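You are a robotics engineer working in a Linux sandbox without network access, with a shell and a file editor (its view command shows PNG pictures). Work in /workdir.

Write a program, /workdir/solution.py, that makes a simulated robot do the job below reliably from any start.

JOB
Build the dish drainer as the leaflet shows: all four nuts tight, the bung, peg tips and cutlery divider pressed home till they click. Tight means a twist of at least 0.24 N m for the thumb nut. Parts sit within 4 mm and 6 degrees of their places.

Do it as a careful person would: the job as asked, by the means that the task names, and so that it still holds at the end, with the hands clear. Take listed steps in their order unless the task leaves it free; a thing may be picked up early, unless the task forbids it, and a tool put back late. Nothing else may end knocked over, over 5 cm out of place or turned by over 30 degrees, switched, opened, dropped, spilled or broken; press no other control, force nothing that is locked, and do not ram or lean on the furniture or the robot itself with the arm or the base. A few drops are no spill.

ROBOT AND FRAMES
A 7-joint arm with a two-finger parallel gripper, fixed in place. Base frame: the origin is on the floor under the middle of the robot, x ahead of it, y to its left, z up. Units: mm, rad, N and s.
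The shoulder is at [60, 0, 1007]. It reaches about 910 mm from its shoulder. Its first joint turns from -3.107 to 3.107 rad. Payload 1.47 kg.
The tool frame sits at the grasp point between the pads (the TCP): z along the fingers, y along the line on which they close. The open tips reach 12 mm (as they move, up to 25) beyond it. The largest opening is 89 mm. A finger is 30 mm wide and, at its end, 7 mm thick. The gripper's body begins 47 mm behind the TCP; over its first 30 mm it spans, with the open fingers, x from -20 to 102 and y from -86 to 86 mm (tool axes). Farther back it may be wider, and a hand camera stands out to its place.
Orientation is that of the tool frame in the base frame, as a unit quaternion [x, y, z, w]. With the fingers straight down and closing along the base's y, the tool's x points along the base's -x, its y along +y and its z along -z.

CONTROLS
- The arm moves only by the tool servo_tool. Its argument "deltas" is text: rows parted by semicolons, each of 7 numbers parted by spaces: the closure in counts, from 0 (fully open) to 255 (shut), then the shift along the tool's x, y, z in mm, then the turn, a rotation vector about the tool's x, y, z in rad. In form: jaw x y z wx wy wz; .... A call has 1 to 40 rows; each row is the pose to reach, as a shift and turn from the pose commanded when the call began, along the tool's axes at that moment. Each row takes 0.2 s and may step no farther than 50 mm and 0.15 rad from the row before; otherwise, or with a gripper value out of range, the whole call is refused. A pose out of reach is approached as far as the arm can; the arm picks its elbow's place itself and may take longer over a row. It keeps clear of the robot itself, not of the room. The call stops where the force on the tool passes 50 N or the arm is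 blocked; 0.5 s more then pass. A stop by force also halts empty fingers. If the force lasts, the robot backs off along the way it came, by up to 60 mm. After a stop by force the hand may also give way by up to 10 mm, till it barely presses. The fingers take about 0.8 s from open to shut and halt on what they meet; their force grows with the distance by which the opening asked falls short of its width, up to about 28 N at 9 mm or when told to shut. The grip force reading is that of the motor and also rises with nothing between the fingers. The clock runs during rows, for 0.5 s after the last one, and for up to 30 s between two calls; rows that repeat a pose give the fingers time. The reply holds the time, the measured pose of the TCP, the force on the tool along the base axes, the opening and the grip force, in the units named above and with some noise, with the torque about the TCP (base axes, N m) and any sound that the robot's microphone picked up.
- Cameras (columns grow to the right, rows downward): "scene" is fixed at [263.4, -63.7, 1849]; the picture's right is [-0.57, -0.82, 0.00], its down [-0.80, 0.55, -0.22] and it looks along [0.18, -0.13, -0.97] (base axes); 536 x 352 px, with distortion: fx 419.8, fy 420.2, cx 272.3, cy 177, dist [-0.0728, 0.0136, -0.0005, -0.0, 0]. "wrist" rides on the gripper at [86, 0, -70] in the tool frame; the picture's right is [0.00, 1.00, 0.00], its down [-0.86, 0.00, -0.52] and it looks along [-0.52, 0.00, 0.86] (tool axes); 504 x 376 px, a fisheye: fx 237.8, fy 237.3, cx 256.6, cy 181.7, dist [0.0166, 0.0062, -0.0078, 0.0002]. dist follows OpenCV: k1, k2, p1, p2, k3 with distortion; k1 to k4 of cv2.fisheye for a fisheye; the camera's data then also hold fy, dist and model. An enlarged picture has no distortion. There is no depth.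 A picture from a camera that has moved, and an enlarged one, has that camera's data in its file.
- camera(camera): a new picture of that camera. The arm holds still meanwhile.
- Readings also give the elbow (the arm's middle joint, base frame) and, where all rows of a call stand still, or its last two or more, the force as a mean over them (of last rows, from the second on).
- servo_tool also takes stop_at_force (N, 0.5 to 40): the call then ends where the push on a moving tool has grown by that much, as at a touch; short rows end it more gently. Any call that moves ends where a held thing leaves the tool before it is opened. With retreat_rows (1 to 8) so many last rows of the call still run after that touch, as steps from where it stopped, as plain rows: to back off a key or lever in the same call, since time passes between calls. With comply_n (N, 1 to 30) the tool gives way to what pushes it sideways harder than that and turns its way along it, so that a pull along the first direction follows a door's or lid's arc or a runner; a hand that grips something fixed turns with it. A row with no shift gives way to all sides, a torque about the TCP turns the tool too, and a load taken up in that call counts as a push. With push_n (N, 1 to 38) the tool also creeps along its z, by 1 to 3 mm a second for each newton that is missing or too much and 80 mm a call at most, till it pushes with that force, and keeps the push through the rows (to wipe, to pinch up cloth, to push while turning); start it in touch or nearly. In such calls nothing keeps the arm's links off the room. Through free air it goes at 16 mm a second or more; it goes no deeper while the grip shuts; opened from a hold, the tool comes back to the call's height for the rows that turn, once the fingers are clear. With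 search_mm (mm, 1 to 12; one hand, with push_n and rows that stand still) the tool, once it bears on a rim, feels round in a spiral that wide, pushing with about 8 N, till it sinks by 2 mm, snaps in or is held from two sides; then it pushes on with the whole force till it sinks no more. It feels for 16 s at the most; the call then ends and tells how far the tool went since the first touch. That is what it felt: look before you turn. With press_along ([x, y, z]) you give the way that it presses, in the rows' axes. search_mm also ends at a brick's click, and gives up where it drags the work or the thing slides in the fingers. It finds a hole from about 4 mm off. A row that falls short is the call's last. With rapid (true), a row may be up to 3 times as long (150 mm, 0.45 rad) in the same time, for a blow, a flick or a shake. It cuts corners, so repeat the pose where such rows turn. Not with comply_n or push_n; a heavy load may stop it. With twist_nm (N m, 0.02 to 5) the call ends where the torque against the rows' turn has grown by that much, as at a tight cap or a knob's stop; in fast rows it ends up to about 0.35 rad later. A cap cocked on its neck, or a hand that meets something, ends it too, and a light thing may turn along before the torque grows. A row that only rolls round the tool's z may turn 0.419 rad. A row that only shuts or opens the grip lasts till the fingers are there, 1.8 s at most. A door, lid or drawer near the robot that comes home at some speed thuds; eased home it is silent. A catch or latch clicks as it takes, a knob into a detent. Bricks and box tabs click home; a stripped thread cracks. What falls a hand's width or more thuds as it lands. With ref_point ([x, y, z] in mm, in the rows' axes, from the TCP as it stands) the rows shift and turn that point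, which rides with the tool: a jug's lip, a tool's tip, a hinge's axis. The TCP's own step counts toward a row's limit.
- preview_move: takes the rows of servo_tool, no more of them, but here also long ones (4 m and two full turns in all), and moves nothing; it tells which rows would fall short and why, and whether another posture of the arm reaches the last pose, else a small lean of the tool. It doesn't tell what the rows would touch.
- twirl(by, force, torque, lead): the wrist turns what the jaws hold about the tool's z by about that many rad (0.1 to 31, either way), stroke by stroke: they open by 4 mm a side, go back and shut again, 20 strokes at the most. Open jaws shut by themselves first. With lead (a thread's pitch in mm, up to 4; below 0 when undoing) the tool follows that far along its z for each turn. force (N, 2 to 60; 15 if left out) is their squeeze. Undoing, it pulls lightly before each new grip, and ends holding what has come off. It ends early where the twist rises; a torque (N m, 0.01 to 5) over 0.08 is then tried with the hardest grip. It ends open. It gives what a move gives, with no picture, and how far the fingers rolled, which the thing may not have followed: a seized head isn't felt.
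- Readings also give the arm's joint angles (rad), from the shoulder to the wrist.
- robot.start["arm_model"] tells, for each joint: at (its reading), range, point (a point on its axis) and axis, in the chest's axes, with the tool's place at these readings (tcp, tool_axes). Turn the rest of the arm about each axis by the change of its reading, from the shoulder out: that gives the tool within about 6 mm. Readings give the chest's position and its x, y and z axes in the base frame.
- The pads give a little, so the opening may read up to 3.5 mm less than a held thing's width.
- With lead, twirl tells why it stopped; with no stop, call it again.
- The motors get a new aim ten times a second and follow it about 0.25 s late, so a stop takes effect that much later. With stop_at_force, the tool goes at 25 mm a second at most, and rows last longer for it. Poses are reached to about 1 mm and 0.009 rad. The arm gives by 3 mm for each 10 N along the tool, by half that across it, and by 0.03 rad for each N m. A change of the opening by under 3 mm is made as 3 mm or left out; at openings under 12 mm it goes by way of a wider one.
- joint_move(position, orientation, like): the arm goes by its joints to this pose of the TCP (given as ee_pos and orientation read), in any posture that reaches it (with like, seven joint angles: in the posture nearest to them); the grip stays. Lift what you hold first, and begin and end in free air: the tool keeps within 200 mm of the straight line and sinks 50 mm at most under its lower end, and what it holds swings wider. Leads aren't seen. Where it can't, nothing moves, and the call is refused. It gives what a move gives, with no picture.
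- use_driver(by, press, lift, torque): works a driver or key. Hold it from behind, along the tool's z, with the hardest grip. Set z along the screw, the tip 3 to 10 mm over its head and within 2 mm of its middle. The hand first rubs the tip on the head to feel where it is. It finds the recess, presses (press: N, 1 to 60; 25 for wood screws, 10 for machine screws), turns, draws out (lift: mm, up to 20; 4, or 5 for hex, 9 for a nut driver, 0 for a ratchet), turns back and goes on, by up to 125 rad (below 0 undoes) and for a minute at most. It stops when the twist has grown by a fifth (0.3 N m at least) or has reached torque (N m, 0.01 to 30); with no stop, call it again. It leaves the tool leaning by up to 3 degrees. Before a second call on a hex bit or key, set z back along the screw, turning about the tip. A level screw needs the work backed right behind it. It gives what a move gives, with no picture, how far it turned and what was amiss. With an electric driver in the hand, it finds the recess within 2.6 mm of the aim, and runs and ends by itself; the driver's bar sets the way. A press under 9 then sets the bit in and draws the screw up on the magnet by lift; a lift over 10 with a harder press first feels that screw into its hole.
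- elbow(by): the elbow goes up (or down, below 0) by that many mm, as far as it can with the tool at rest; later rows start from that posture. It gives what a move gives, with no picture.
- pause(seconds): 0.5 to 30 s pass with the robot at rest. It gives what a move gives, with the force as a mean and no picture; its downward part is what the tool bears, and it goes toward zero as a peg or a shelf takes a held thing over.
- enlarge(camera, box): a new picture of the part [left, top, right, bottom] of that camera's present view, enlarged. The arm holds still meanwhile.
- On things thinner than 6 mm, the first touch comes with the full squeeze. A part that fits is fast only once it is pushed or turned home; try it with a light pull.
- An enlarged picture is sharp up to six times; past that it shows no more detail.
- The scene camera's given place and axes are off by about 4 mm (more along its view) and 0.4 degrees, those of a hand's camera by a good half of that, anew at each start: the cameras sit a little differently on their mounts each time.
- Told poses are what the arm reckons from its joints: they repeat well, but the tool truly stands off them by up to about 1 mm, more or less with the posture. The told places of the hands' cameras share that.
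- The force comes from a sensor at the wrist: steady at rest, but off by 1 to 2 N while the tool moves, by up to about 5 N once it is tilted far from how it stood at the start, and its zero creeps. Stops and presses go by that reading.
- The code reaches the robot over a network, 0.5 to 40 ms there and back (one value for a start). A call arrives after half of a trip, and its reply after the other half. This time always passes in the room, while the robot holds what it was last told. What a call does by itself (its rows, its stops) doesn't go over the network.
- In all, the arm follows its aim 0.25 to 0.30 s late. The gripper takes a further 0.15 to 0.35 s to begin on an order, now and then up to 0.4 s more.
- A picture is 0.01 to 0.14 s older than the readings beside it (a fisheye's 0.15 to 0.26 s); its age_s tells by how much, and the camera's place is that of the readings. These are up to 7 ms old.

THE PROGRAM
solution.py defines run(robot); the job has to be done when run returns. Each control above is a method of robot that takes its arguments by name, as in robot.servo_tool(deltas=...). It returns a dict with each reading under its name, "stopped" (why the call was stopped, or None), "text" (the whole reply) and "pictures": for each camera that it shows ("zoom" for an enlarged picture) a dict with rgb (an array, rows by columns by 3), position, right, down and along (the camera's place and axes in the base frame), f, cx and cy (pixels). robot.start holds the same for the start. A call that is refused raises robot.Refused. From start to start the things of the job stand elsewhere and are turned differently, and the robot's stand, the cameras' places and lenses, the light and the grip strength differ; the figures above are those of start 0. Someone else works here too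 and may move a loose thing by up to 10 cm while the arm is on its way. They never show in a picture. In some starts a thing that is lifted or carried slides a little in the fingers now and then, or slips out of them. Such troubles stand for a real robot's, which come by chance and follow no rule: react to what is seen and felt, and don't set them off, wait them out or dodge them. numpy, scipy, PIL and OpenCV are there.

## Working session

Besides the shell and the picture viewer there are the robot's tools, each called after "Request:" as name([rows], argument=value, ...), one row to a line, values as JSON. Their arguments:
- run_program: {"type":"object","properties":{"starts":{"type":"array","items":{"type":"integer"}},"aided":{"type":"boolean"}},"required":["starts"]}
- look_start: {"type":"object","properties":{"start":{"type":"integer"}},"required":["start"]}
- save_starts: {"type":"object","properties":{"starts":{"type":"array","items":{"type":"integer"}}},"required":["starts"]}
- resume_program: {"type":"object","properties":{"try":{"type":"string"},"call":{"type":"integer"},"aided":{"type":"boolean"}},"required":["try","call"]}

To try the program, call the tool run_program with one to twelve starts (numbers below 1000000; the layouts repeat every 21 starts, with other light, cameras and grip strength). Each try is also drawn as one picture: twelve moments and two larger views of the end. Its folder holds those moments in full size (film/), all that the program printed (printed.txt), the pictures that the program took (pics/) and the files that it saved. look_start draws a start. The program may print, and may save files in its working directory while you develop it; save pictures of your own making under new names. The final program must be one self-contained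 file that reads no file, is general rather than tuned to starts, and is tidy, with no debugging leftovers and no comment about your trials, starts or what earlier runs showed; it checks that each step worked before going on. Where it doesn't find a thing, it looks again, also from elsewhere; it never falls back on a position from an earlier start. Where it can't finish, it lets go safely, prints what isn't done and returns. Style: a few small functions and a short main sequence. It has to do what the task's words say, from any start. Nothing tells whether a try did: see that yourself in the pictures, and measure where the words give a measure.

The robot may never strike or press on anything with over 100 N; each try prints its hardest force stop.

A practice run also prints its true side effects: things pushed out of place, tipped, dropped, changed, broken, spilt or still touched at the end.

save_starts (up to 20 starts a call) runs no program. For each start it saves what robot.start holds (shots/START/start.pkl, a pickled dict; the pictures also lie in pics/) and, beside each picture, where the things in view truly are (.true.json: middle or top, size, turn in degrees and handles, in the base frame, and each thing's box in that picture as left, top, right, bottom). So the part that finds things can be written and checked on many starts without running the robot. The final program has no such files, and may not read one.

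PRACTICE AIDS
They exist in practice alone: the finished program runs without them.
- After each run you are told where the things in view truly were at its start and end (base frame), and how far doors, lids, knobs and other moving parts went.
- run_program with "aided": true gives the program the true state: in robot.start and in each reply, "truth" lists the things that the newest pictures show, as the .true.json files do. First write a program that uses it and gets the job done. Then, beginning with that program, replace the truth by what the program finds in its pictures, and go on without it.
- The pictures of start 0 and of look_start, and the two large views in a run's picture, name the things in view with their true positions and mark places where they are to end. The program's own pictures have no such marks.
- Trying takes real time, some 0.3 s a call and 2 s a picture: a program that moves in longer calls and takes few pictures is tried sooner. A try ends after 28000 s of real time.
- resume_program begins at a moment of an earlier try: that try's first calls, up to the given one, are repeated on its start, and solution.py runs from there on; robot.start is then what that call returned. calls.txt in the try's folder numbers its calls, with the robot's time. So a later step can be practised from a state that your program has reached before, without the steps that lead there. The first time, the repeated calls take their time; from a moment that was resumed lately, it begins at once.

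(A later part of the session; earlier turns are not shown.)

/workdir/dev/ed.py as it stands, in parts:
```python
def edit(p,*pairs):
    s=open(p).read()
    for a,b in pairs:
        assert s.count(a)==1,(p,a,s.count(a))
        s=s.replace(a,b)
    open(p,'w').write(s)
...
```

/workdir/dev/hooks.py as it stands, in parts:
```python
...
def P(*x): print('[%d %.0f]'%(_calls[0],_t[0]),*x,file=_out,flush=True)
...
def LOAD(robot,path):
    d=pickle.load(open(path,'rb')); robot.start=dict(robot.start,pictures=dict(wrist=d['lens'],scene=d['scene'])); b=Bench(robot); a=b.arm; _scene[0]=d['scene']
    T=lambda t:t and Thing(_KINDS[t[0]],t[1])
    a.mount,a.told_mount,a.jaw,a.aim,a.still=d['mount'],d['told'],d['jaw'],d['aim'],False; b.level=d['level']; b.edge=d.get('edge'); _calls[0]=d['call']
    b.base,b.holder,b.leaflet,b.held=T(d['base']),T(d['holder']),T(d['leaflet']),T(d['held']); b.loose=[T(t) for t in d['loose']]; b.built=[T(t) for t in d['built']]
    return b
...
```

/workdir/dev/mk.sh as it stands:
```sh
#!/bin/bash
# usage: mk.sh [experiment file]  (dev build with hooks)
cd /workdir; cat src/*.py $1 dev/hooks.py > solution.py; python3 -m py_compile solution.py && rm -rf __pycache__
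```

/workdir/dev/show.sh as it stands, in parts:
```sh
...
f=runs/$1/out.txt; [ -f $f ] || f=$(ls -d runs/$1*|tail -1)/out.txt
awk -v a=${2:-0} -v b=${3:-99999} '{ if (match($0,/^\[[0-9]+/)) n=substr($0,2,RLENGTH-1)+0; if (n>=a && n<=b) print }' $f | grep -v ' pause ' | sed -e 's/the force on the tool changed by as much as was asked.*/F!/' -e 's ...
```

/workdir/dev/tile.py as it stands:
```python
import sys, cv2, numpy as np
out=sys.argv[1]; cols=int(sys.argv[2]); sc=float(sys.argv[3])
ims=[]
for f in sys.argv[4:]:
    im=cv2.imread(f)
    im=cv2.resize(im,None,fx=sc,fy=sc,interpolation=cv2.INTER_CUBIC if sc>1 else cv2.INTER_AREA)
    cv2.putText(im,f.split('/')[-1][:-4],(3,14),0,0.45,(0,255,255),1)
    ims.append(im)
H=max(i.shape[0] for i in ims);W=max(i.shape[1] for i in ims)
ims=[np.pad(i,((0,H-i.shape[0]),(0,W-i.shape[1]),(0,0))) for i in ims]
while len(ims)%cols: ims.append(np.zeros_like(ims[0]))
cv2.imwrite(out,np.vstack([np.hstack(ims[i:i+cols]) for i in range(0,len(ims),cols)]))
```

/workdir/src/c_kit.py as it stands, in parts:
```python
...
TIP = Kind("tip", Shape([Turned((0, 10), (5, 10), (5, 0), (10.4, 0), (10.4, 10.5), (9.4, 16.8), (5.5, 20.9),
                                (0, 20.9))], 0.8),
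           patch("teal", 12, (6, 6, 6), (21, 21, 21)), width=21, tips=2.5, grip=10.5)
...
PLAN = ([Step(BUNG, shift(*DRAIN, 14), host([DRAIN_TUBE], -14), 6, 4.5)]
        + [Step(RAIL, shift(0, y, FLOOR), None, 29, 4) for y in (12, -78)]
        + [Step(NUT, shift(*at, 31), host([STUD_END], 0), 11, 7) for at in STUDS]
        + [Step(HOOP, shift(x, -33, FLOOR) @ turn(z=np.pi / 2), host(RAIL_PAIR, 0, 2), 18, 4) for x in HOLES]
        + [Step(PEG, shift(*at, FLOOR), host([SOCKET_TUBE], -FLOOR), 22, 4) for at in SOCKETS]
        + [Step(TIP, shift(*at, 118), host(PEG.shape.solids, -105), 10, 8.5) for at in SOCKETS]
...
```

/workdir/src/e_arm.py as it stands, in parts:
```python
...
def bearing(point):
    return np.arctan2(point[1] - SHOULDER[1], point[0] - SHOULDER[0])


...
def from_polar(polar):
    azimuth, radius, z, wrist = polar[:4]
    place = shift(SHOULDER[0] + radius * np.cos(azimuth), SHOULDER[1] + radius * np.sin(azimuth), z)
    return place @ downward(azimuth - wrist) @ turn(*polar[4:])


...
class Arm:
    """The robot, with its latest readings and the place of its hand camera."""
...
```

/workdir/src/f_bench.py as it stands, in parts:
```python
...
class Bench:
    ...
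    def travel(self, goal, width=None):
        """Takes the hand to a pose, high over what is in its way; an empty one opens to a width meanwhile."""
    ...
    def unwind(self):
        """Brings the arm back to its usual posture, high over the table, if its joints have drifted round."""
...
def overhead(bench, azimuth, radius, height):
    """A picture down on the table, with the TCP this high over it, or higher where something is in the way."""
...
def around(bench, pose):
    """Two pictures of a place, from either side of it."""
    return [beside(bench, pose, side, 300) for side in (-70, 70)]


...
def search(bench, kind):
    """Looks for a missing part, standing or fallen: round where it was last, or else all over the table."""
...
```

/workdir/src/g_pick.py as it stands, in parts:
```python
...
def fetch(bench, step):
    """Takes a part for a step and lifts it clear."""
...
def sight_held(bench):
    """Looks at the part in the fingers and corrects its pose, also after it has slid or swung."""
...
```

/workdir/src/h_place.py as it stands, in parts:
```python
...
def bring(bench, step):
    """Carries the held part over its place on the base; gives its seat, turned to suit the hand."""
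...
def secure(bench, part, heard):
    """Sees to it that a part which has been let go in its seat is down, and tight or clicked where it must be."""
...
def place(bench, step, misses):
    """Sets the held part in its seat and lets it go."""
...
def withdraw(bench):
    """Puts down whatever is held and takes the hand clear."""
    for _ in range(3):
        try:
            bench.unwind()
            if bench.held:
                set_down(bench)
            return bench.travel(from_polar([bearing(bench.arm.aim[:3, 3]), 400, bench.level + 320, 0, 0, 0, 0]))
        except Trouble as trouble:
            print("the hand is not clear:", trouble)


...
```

```bash
cd /workdir; grep STATE runs/051_start108/out.txt | tail -5; grep -n '^\[55[0-9] \|^\[56[01] ' runs/051_start108/out.txt | sed 's/ J[-0-9.,]*//' | cut -c1-170 | tail -16
```

```text
[506 792] STATE step 13 peg
[531 831] STATE step 14 peg
[555 867] STATE step 15 tip
[603 939] STATE step 16 tip
[650 1011] STATE step 17 tip
672:[550 859]    servo 1 255 3.07 0.279 19.3 0.0036 0.0041 0.0029  > 578.8 474.2 886.1 F 1.4 0.0 -1.0 T 0.09 w 13.6
673:[551 863]    servo 18 255 -14.9 0.1 30.6 -0 -0 0 {'stop_at_force': 6} > 579.1 474.3 860.0 F 1.5 -0.1 -0.3 T 0.1 w 13.6 stopped in row 18: the force on the tool change
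674:[551 863]    inserted peg [-0.17  0.17 -0.01] [0.02 0.27 0.24]
675:[552 864]    servo 1 183 0 0 0 0 0 0  > 579.0 474.3 859.9 F 1.4 -0.2 -0.8 T 0.1 w 24.8
676:[553 866]    servo 4 183 23.9 -0.358 -49.5 0 0 0  > 578.6 473.7 914.5 F 1.7 -0.1 -1.1 T 0.11 w 24.8
677:[554 867]    pause {'seconds': 0.5} > 578.5 474.0 914.3 F 1.5 0.0 -1.1 T 0.1 w 24.8
678:[555 867]    fit inspect PEG [144] 0.89 at [578.5  474.85 752.81] d [-0.5   0.37  0.21] [ 0.07  0.25 -0.  ] 0.1s
679:[555 867] STATE step 15 tip
680:[555 867]    chose tip [449. 178. 740.] polar [429.25  -0.09  -0.     0.15] at [ 1.  1. 29.] 1.3s
681:[556 871]    servo 10 148 -296 50.4 -118 -0.148 -0.293 0.458  > 448.2 178.3 891.0 F 0.8 -0.1 -0.3 T 0.02 w 37.7
682:[557 872]    pause {'seconds': 0.5} > 448.4 178.8 890.9 F 0.8 -0.1 -0.3 T 0.02 w 37.7
683:[558 872]    stock gone [] lack [] [145] 0.1s
684:[558 872]    chose tip [450. 179. 740.] polar [429.9   -0.09  -0.     0.15] at [ 1.  1. 29.] 1.4s
685:[559 875]    servo 5 148 -12.9 0.215 93 0.0005 -0.0003 -0.0019  > 449.9 179.5 797.0 F 0.8 -0.1 -0.5 T 0.03 w 37.7
686:[560 876]    pause {'seconds': 0.5} > 449.9 179.5 796.9 F 0.8 0.1 -0.5 T 0.03 w 37.7
687:[561 876]    fit confirm TIP [146] 0.90 at [449.71 178.8  739.6 ] d [-0.17  0.1   0.  ] [ 0. -0. -0.] 0.1s
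```

```bash
cd /workdir; cat > dev/x8.py <<'E'

def run(robot):
    b=LOAD(robot,'/workdir/runs/051_start108/state_555.pkl'); step=PLAN[15]
    try:
        b.unwind(); fetch(b,step); place(b,step,0); secure(b,b.built[-1],0); P('DONE')
    except Trouble as t:
        P('FAILED',t); b.arm.robot.camera(camera='scene'); around(b,b.lost)
E
bash dev/mk.sh dev/x8.py
```

```text
(no output)
```

Request:
resume_program(try="051_start108", call=555)

```text
start 108: the program ran to its end; ended at 893 s after 20 calls; force stops 0; side effects: none; picture: runs/053_start108/film.png
truly, at the start (base frame, mm): dish drainer base middle [506.0, 443.0, 761.0], turned -48.0 degrees; bamboo rail middle [330.0, 550.0, 749.0], turned 45.0 degrees; bamboo rail middle [273.0, 573.0, 749.0], turned 43.0 degrees; plate hoop middle [658.0, 183.0, 795.0], turned -37.0 degrees; plate hoop middle [687.0, 161.0, 795.0], turned -37.0 degrees; plate hoop middle [715.0, 139.0, 795.0], turned -37.0 degrees; plate hoop middle [740.0, 120.0, 795.0], turned -37.0 degrees; plate hoop middle [773.0, 96.0, 795.0], turned -37.0 degrees; glass peg middle [726.0, 256.0, 801.0], turned -37.0 degrees; glass peg middle [774.0, 220.0, 801.0], turned -37.0 degrees; glass peg middle [822.0, 184.0, 801.0], turned -37.0 degrees; cutlery cup middle [74.0, 697.0, 790.0], turned 0.0 degrees; drain bung middle [633.0, 38.0, 753.0], turned -166.0 degrees; thumb nut middle [424.0, 267.0, 748.0], turned -132.0 degrees; thumb nut middle [278.0, 382.0, 748.0], turned 55.0 degrees; thumb nut middle [344.0, 386.0, 748.0], turned 173.0 degrees
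truly, at the end (base frame, mm): dish drainer base middle [506.0, 443.0, 761.0], turned -48.0 degrees; bamboo rail middle [449.0, 391.0, 762.0], turned 132.0 degrees; bamboo rail middle [515.0, 451.0, 762.0], turned 132.0 degrees; plate hoop middle [458.0, 447.0, 804.0], turned -48.0 degrees; plate hoop middle [434.0, 474.0, 804.0], turned -48.0 degrees; plate hoop middle [482.0, 421.0, 804.0], turned -48.0 degrees; plate hoop middle [506.0, 394.0, 804.0], turned -48.0 degrees; plate hoop middle [531.0, 368.0, 804.0], turned 132.0 degrees; glass peg middle [482.0, 581.0, 810.0], turned 12.0 degrees; glass peg middle [531.0, 527.0, 810.0], turned 27.0 degrees; glass peg middle [579.0, 474.0, 811.0], turned 12.0 degrees; cutlery cup middle [74.0, 697.0, 790.0], turned 0.0 degrees; drain bung middle [494.0, 407.0, 767.0], turned -3.0 degrees; thumb nut middle [596.0, 362.0, 779.0], turned -124.0 degrees; thumb nut middle [434.0, 540.0, 779.0], turned 46.0 degrees; thumb nut middle [368.0, 479.0, 779.0], turned 177.0 degrees
```

```bash
cd /workdir; sed 's/ J[-0-9.,]*//' runs/053_start108/out.txt | cut -c1-200 | tail -22; ls runs/053_start108/pics
```

```text
[555 0]    chose tip [449. 178. 740.] polar [429.25  -0.09  -0.     0.15] at [ 1.  1. 29.] 1.3s
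[556 871]    servo 10 148 -296 50.4 -118 -0.148 -0.293 0.458  > 448.1 178.8 890.7 F 0.7 -0.1 -0.4 T 0.01 w 37.7
[557 872]    pause {'seconds': 0.5} > 448.0 179.3 890.7 F 0.8 0.0 -0.4 T 0.03 w 37.7
[558 872]    stock gone [] lack [] [1] 0.2s
[558 872]    chose tip [449. 179. 740.] polar [429.41  -0.09  -0.     0.15] at [ 1.  1. 29.] 1.3s
[559 875]    servo 5 148 -13.6 -0.214 92.9 0.0009 -0.0026 0.0001  > 449.3 179.9 796.4 F 0.8 0.0 -0.5 T 0.02 w 37.7
[560 876]    pause {'seconds': 0.5} > 449.0 180.1 796.7 F 0.8 0.1 -0.4 T 0.03 w 37.7
[561 876]    fit confirm TIP [2] 0.90 at [449.66 178.76 739.6 ] d [ 0.43 -0.2   0.  ] [ 0. -0.  0.] 0.1s
[562 876]    servo 1 148 -0.252 0.72 4.79 0.0004 -0.0003 -0.0006  > 450.5 179.0 791.5 F 0.8 -0.2 -0.6 T 0.03 w 37.7
[563 878]    servo 5 148 -3.5 0 23.1 -0 0 -0 {'stop_at_force': 8} > 449.9 178.8 768.5 F 0.7 0.0 -0.4 T 0.02 w 37.7
[564 879]    servo 1 255 0 0 0 0 0 0  > 449.9 178.7 768.5 F 0.9 0.0 -0.4 T 0.03 w 17.7
[565 881]    servo 3 255 3.59 0 -23.7 0 0 0  > 449.3 179.0 792.3 F 0.8 -0.2 -0.5 T 0.03 w 17.7
[565 881]    WAY tip corners 2 n 38 z [25, 26, 26, 26, 26, 26, 26, 26, 26, 26, 26, 94, 144] 150
[566 886]    servo 40 255 235 -371 -85.3 0.0792 0.001 -0.522  > 402.7 252.0 793.8 F 0.5 0.2 -0.2 T 0.02 w 0.0 stopped in row 6: the held thing left the tool; the commanded pose is now the measured one
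[567 887]    pause {'seconds': 0.5} > 402.4 252.4 793.5 F 0.9 -0.1 -0.4 T 0.04 w 0.0
[567 887] FAILED the tip slipped out of the fingers
[569 888]    servo 3 255 14.4 0.224 -94.8 -0 -0 0  > 401.5 251.8 890.0 F 0.6 -0.1 -0.8 T 0.03 w 0.0
[570 890]    servo 6 0 -90.5 43.3 -165 -0.0327 -0.0156 0.243  > 344.0 144.7 1039.4 F 0.7 0.1 -0.5 T 0.03 w 88.4
[571 891]    pause {'seconds': 0.5} > 344.1 144.8 1039.5 F 0.5 0.2 -0.4 T 0.02 w 88.4
[573 892]    servo 4 0 -16.9 -103 -2.36 0.0447 0.0006 -0.327  > 281.8 228.7 1039.7 F 0.7 0.0 -0.7 T 0.03 w 88.4
[574 893]    pause {'seconds': 0.5} > 281.9 228.7 1039.7 F 0.7 0.1 -0.6 T 0.02 w 88.4
[575 893] end
606_zoom.json
606_zoom.png
609_wrist.json
609_wrist.png
612_zoom.json
612_zoom.png
619_scene.json
619_scene.png
623_wrist.json
623_wrist.png
626_wrist.json
626_wrist.png
```

```bash
cd /workdir; python dev/tile.py /tmp/t.png 2 1.3 runs/053_start108/pics/609_wrist.png runs/053_start108/pics/619_scene.png runs/053_start108/pics/623_wrist.png runs/053_start108/pics/626_wrist.png
```

```text
(no output)
```

View /tmp/t.png

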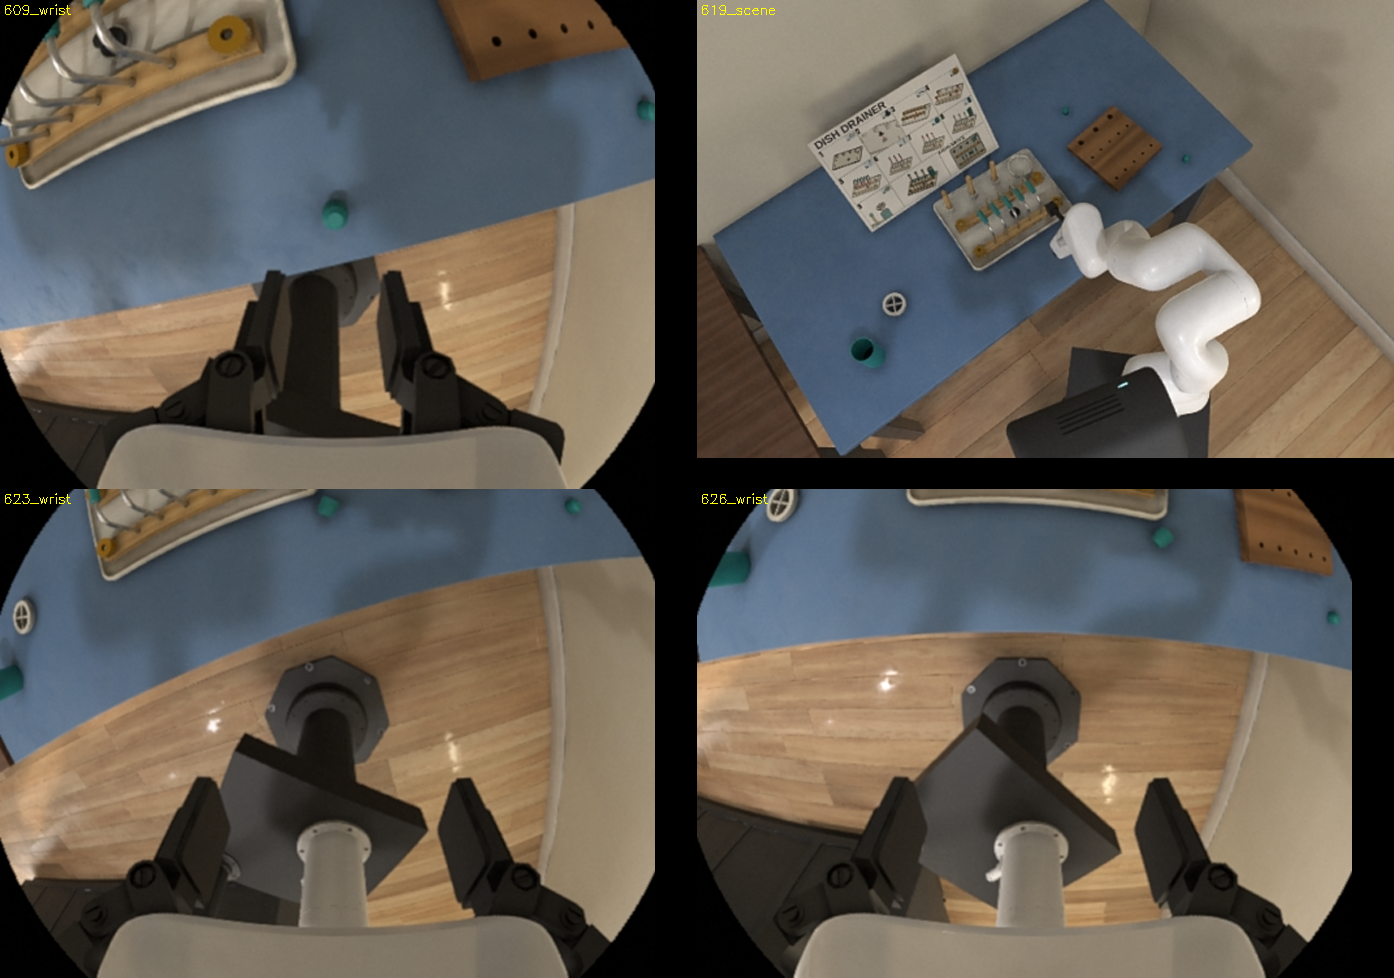

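```bash
cd /workdir; cat > dev/x8.py <<'E'

GENTLE=float(open('/workdir/dev/gentle.txt').read())
_grip=Arm.grip
def _g(a,w):
    _grip(a,GENTLE if w==0 and _soft[0] else w); P('GRIP',a.now['grasp_force'],a.width)
Arm.grip=_g; _soft=[True]
def run(robot):
    b=LOAD(robot,'/workdir/runs/051_start108/state_555.pkl'); step=PLAN[15]
    try:
        b.unwind(); fetch(b,step); bring(b,step); sight_held(b); P('DONE')
    except Trouble as t:
        P('FAILED',t,b.lost[:3,3]); known=list(b.loose); search(b,TIP); P('FOUND',[(p.pose[:3,3],p.fallen) for p in b.loose if p not in known],b.arm.sounds)
E
echo 19.5 > dev/gentle.txt; bash dev/mk.sh dev/x8.py
```

```text
(no output)
```

Request:
resume_program(try="051_start108", call=555)

```text
start 108: the program ran to its end; ended at 895 s after 15 calls; force stops 0; side effects: dr tip2 is still touched; picture: runs/054_start108/film.png
truly, at the start (base frame, mm): dish drainer base middle [506.0, 443.0, 761.0], turned -48.0 degrees; bamboo rail middle [330.0, 550.0, 749.0], turned 45.0 degrees; bamboo rail middle [273.0, 573.0, 749.0], turned 43.0 degrees; plate hoop middle [658.0, 183.0, 795.0], turned -37.0 degrees; plate hoop middle [687.0, 161.0, 795.0], turned -37.0 degrees; plate hoop middle [715.0, 139.0, 795.0], turned -37.0 degrees; plate hoop middle [740.0, 120.0, 795.0], turned -37.0 degrees; plate hoop middle [773.0, 96.0, 795.0], turned -37.0 degrees; glass peg middle [726.0, 256.0, 801.0], turned -37.0 degrees; glass peg middle [774.0, 220.0, 801.0], turned -37.0 degrees; glass peg middle [822.0, 184.0, 801.0], turned -37.0 degrees; cutlery cup middle [74.0, 697.0, 790.0], turned 0.0 degrees; drain bung middle [633.0, 38.0, 753.0], turned -166.0 degrees; thumb nut middle [424.0, 267.0, 748.0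], turned -132.0 degrees; thumb nut middle [278.0, 382.0, 748.0], turned 55.0 degrees; thumb nut middle [344.0, 386.0, 748.0], turned 173.0 degrees
truly, at the end (base frame, mm): dish drainer base middle [506.0, 443.0, 761.0], turned -48.0 degrees; bamboo rail middle [449.0, 391.0, 762.0], turned 132.0 degrees; bamboo rail middle [515.0, 451.0, 762.0], turned 132.0 degrees; plate hoop middle [458.0, 447.0, 804.0], turned -48.0 degrees; plate hoop middle [434.0, 474.0, 804.0], turned -48.0 degrees; plate hoop middle [482.0, 421.0, 804.0], turned -48.0 degrees; plate hoop middle [506.0, 394.0, 804.0], turned -48.0 degrees; plate hoop middle [531.0, 368.0, 804.0], turned 132.0 degrees; glass peg middle [482.0, 581.0, 810.0], turned 12.0 degrees; glass peg middle [531.0, 527.0, 810.0], turned 27.0 degrees; glass peg middle [579.0, 474.0, 810.0], turned 12.0 degrees; cutlery cup middle [74.0, 697.0, 790.0], turned 0.0 degrees; drain bung middle [494.0, 407.0, 767.0], turned -3.0 degrees; thumb nut middle [596.0, 362.0, 779.0], turned -124.0 degrees; thumb nut middle [434.0, 540.0, 779.0], turned 46.0 degrees; thumb nut middle [368.0, 479.0, 779.0], turned 177.0 degrees
```

```bash
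cd /workdir; grep -h 'GRIP\|FAILED\|FOUND\|DONE\|left the' runs/054_start108/out.txt | cut -c1-200
```

```text
[565 880] GRIP 1.4 20.4
[570 894] DONE
```

```bash
cd /workdir; rm dev/gentle.txt dev/x8.py; python - <<'E'
exec(open('dev/ed.py').read())
edit('src/h_place.py',
('''            return bench.travel(from_polar([bearing(bench.arm.aim[:3, 3]), 400, bench.level + 320, 0, 0, 0, 0]))
''','''            return overhead(bench, bearing(bench.arm.aim[:3, 3]), 400, 320)
'''))
E
bash dev/mk.sh; cat src/a_geom.py | head -60; cat src/d_spot.py
```

```text
"""Builds the dish drainer: bung, rails, nuts, hoops, pegs, peg tips, cup and divider."""
import copy
import functools
import itertools
import re
from dataclasses import dataclass

import cv2
import numpy as np
from numpy.linalg import inv
from scipy.ndimage import maximum_filter1d
from scipy.optimize import least_squares
from scipy.spatial import cKDTree
from scipy.spatial.transform import Rotation

# ---------------------------------------------------------------- poses (4 x 4, mm and rad)

UP = np.array([0.0, 0.0, 1.0])
SAME = np.eye(4)


def first(entry):
    return entry[0]


def unit(v):
    return v / (np.linalg.norm(v, axis=-1, keepdims=True) + 1e-12)


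def wrap(angle, period=2 * np.pi):
    return (angle + period / 2) % period - period / 2


def frame(axes, origin):
    pose = np.eye(4)
    pose[:3, :3], pose[:3, 3] = axes, origin
    return pose


def shift(x=0.0, y=0.0, z=0.0):
    return frame(np.eye(3), (x, y, z))


def turn(x=0.0, y=0.0, z=0.0):
    return frame(Rotation.from_rotvec([x, y, z]).as_matrix(), 0)


def onto(a, b):
    """The least turn that brings one direction onto another."""
    return turn(*unit(np.cross(a, b)) * np.arccos(np.clip(unit(a) @ unit(b), -1, 1)))


def from_twist(twist):
    return frame(Rotation.from_rotvec(twist[3:]).as_matrix(), twist[:3])


def to_twist(pose):
    return np.r_[pose[:3, 3], Rotation.from_matrix(pose[:3, :3]).as_rotvec()]


# ---------------------------------------------------------------- spotting things by their colours

# Log brightness, redness and greenness against the table's own.
PALETTE = {"table": (-0.1, 0.05, 0), "black": (-1.0, 0.5, 0), "amber": (-0.35, 1.75, 0.36), "white": (0.5, 0.58, 0.02),
           "bamboo": (0.14, 1.1, 0.09), "brown": (-0.46, 1.23, 0.05), "teal": (-0.45, -0.4, 0.42)}
CELL = 4.0
# Poses of a thing that only its edges tell apart.
LOOKALIKES = {BASE: [SAME, turn(z=np.pi)], RAIL: [shift(x) for x in (-36, 0, 36)],
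              HOOP: [turn(x=0.05 * k) for k in range(-3, 4)], DIVIDER: [turn(z=0.2 * k) for k in range(-3, 5)]}


def tones_of(view):
    """For each pixel, the number of its colour in the palette; one more for shade, -1 where the view is covered."""
    logs = np.log(cv2.GaussianBlur(view.rgb.astype(np.float32), (0, 0), 0.8) + 4)
    blue = np.where(logs.mean(2) > 3, logs[..., 2] - logs[..., 0], -1)
    relative = logs - np.median(logs[blue > np.percentile(blue, 92)], axis=0)
    colours = relative @ np.array([(1 / 3, 1 / 3, 1 / 3), (1, 0, -1), (-0.5, 1, -0.5)]).T
    tones = np.argmin([np.linalg.norm((colours - tone) * (0.6, 1, 2), axis=2) for tone in PALETTE.values()], axis=0)
    tones = tones.astype(np.int16)
    light = (40 * logs.mean(2)).astype(np.uint8)
    shaded = (tones == list(PALETTE).index("black")) & (light > cv2.medianBlur(light, 51) - 16.0)
    tones[shaded] = len(PALETTE)
    for solid, at in view.covers:
        cv2.fillConvexPoly(tones, cv2.convexHull(view.project(apply(at, solid.cloud())).astype(np.int32)), -1)
    rows, cols = np.indices(tones.shape)
    tones[np.hypot(cols - view.centre[0], rows - view.centre[1]) > view.size[0] / 2 - 6] = -1
    return tones


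class Survey:
    """The colours that some views show over a square of the table, height by height."""

    def __init__(self, views, middle, radius):
        self.views, self.tones, self.layers = views, [tones_of(view) for view in views], {}
        line = np.arange(-radius, radius + 1, CELL)
        self.cells = np.stack(np.broadcast_arrays(line[None], line[:, None], 0.0), -1) + middle
        self.bare = cv2.erode(np.uint8(self.layer("table", 0) > 0.6), np.ones((4, 4), np.uint8))
        self.table = self.bare.copy()
        if self.bare.any():
            cv2.fillConvexPoly(self.table, cv2.convexHull(cv2.findNonZero(self.bare)), 1)

    def edge(self):
        """The corners of the table, from the large patches of its colour."""
        labels, stats = cv2.connectedComponentsWithStats(self.bare)[1:3]
        areas = stats[1:, cv2.CC_STAT_AREA]
        large = np.isin(labels, 1 + np.flatnonzero(areas > areas.max() / 10))
        return cv2.convexHull(self.cells[large][:, :2].astype(np.float32))

    def layer(self, tone, z):
        """The share of the views that show this colour at this height; steep views count most."""
        if (tone, z) not in self.layers:
            points = self.cells + z * UP
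            seen = np.array([cv2.remap(tones, view.project(points).astype(np.float32), None, cv2.INTER_NEAREST,
                                       borderValue=-1) for view, tones in zip(self.views, self.tones)])
            weights = np.array([unit(view.eye - points)[..., 2] ** 6 for view in self.views]) * (seen >= 0)
            share = (weights * (seen == list(PALETTE).index(tone))).sum(0) / (weights.sum(0) + 1e-3)
            self.layers[tone, z] = share.astype(np.float32)
        return self.layers[tone, z]

    def scores(self, marks, yaw):
        total = 0
        for tone, points, weight in marks:
            cells = np.round(apply(turn(z=yaw), points)[:, 1::-1] / CELL).astype(int)
            half = np.abs(cells).max()
            kernel = np.zeros((2 * half + 1, 2 * half + 1), np.float32)
            np.add.at(kernel, tuple((cells + half).T), weight / len(cells))
            total += cv2.filter2D(self.layer(tone, points[0, 2]), -1, kernel, borderType=cv2.BORDER_CONSTANT)
        return total

    def peaks(self, kind, count, yaws):
        """The poses that suit a kind's marks best, with their scores."""
        maps = np.array([cv2.GaussianBlur(self.scores(kind.marks, yaw), (0, 0), 0.7) for yaw in yaws])
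        best, found = maps.max(0) * self.table, []
        while len(found) < count and best.max() > 0.3:
            row, col = np.unravel_index(best.argmax(), best.shape)
            pose = shift(*self.cells[row, col]) @ turn(z=yaws[maps[:, row, col].argmax()])
            found.append((best[row, col], pose))
            extent = np.abs(kind.shape.cloud[:, :2]).max(0)
            best[(np.abs(apply(inv(pose), self.cells)[..., :2]) < extent * 1.5).all(-1)] = 0
        return found

    def patches(self, kind):
        """The middles of all patches of a kind's colour."""
        share = np.max([self.layer(kind.tone, z) for z in np.arange(8, kind.top + 20, 12)], axis=0) * self.table
        solid = cv2.erode(np.uint8(share > 0.7), np.ones((2, 2), np.uint8))
        middles = cv2.connectedComponentsWithStats(solid)[3][1:]
        return [shift(*self.cells[0, 0]) @ shift(*CELL * middle) for middle in middles]

    def find(self, kind, count=1, yaws=None):
        """Poses at which both the colours and the edges suit a kind, the best first."""
        if yaws is None:
            yaws = np.arange(0, kind.period, 0.075) if kind.shape.cloud[:, 0].max() > 50 else [0.0]
        found = []
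        for colour, pose in self.peaks(kind, count + 2, yaws):
            views = sorted(self.views, key=lambda view: -view.shows(apply(pose, kind.shape.cloud[::5])).mean()
                           * view.scale(pose[:3, 3]))[:2]
            spread = (10, 10, 0, 0, 0, 0.1 * bool(kind.period))
            score, pose = max((fit(views, kind.shape, pose @ other, spread, 10)
                               for other in LOOKALIKES.get(kind, [SAME])), key=first)
            if score > 0.25 and score + colour > 0.85 and all(apart(pose, other) > 10 for _, other in found):
                found.append((score + colour, pose))
        return [pose for _, pose in sorted(found, key=first, reverse=True)[:count]]
```

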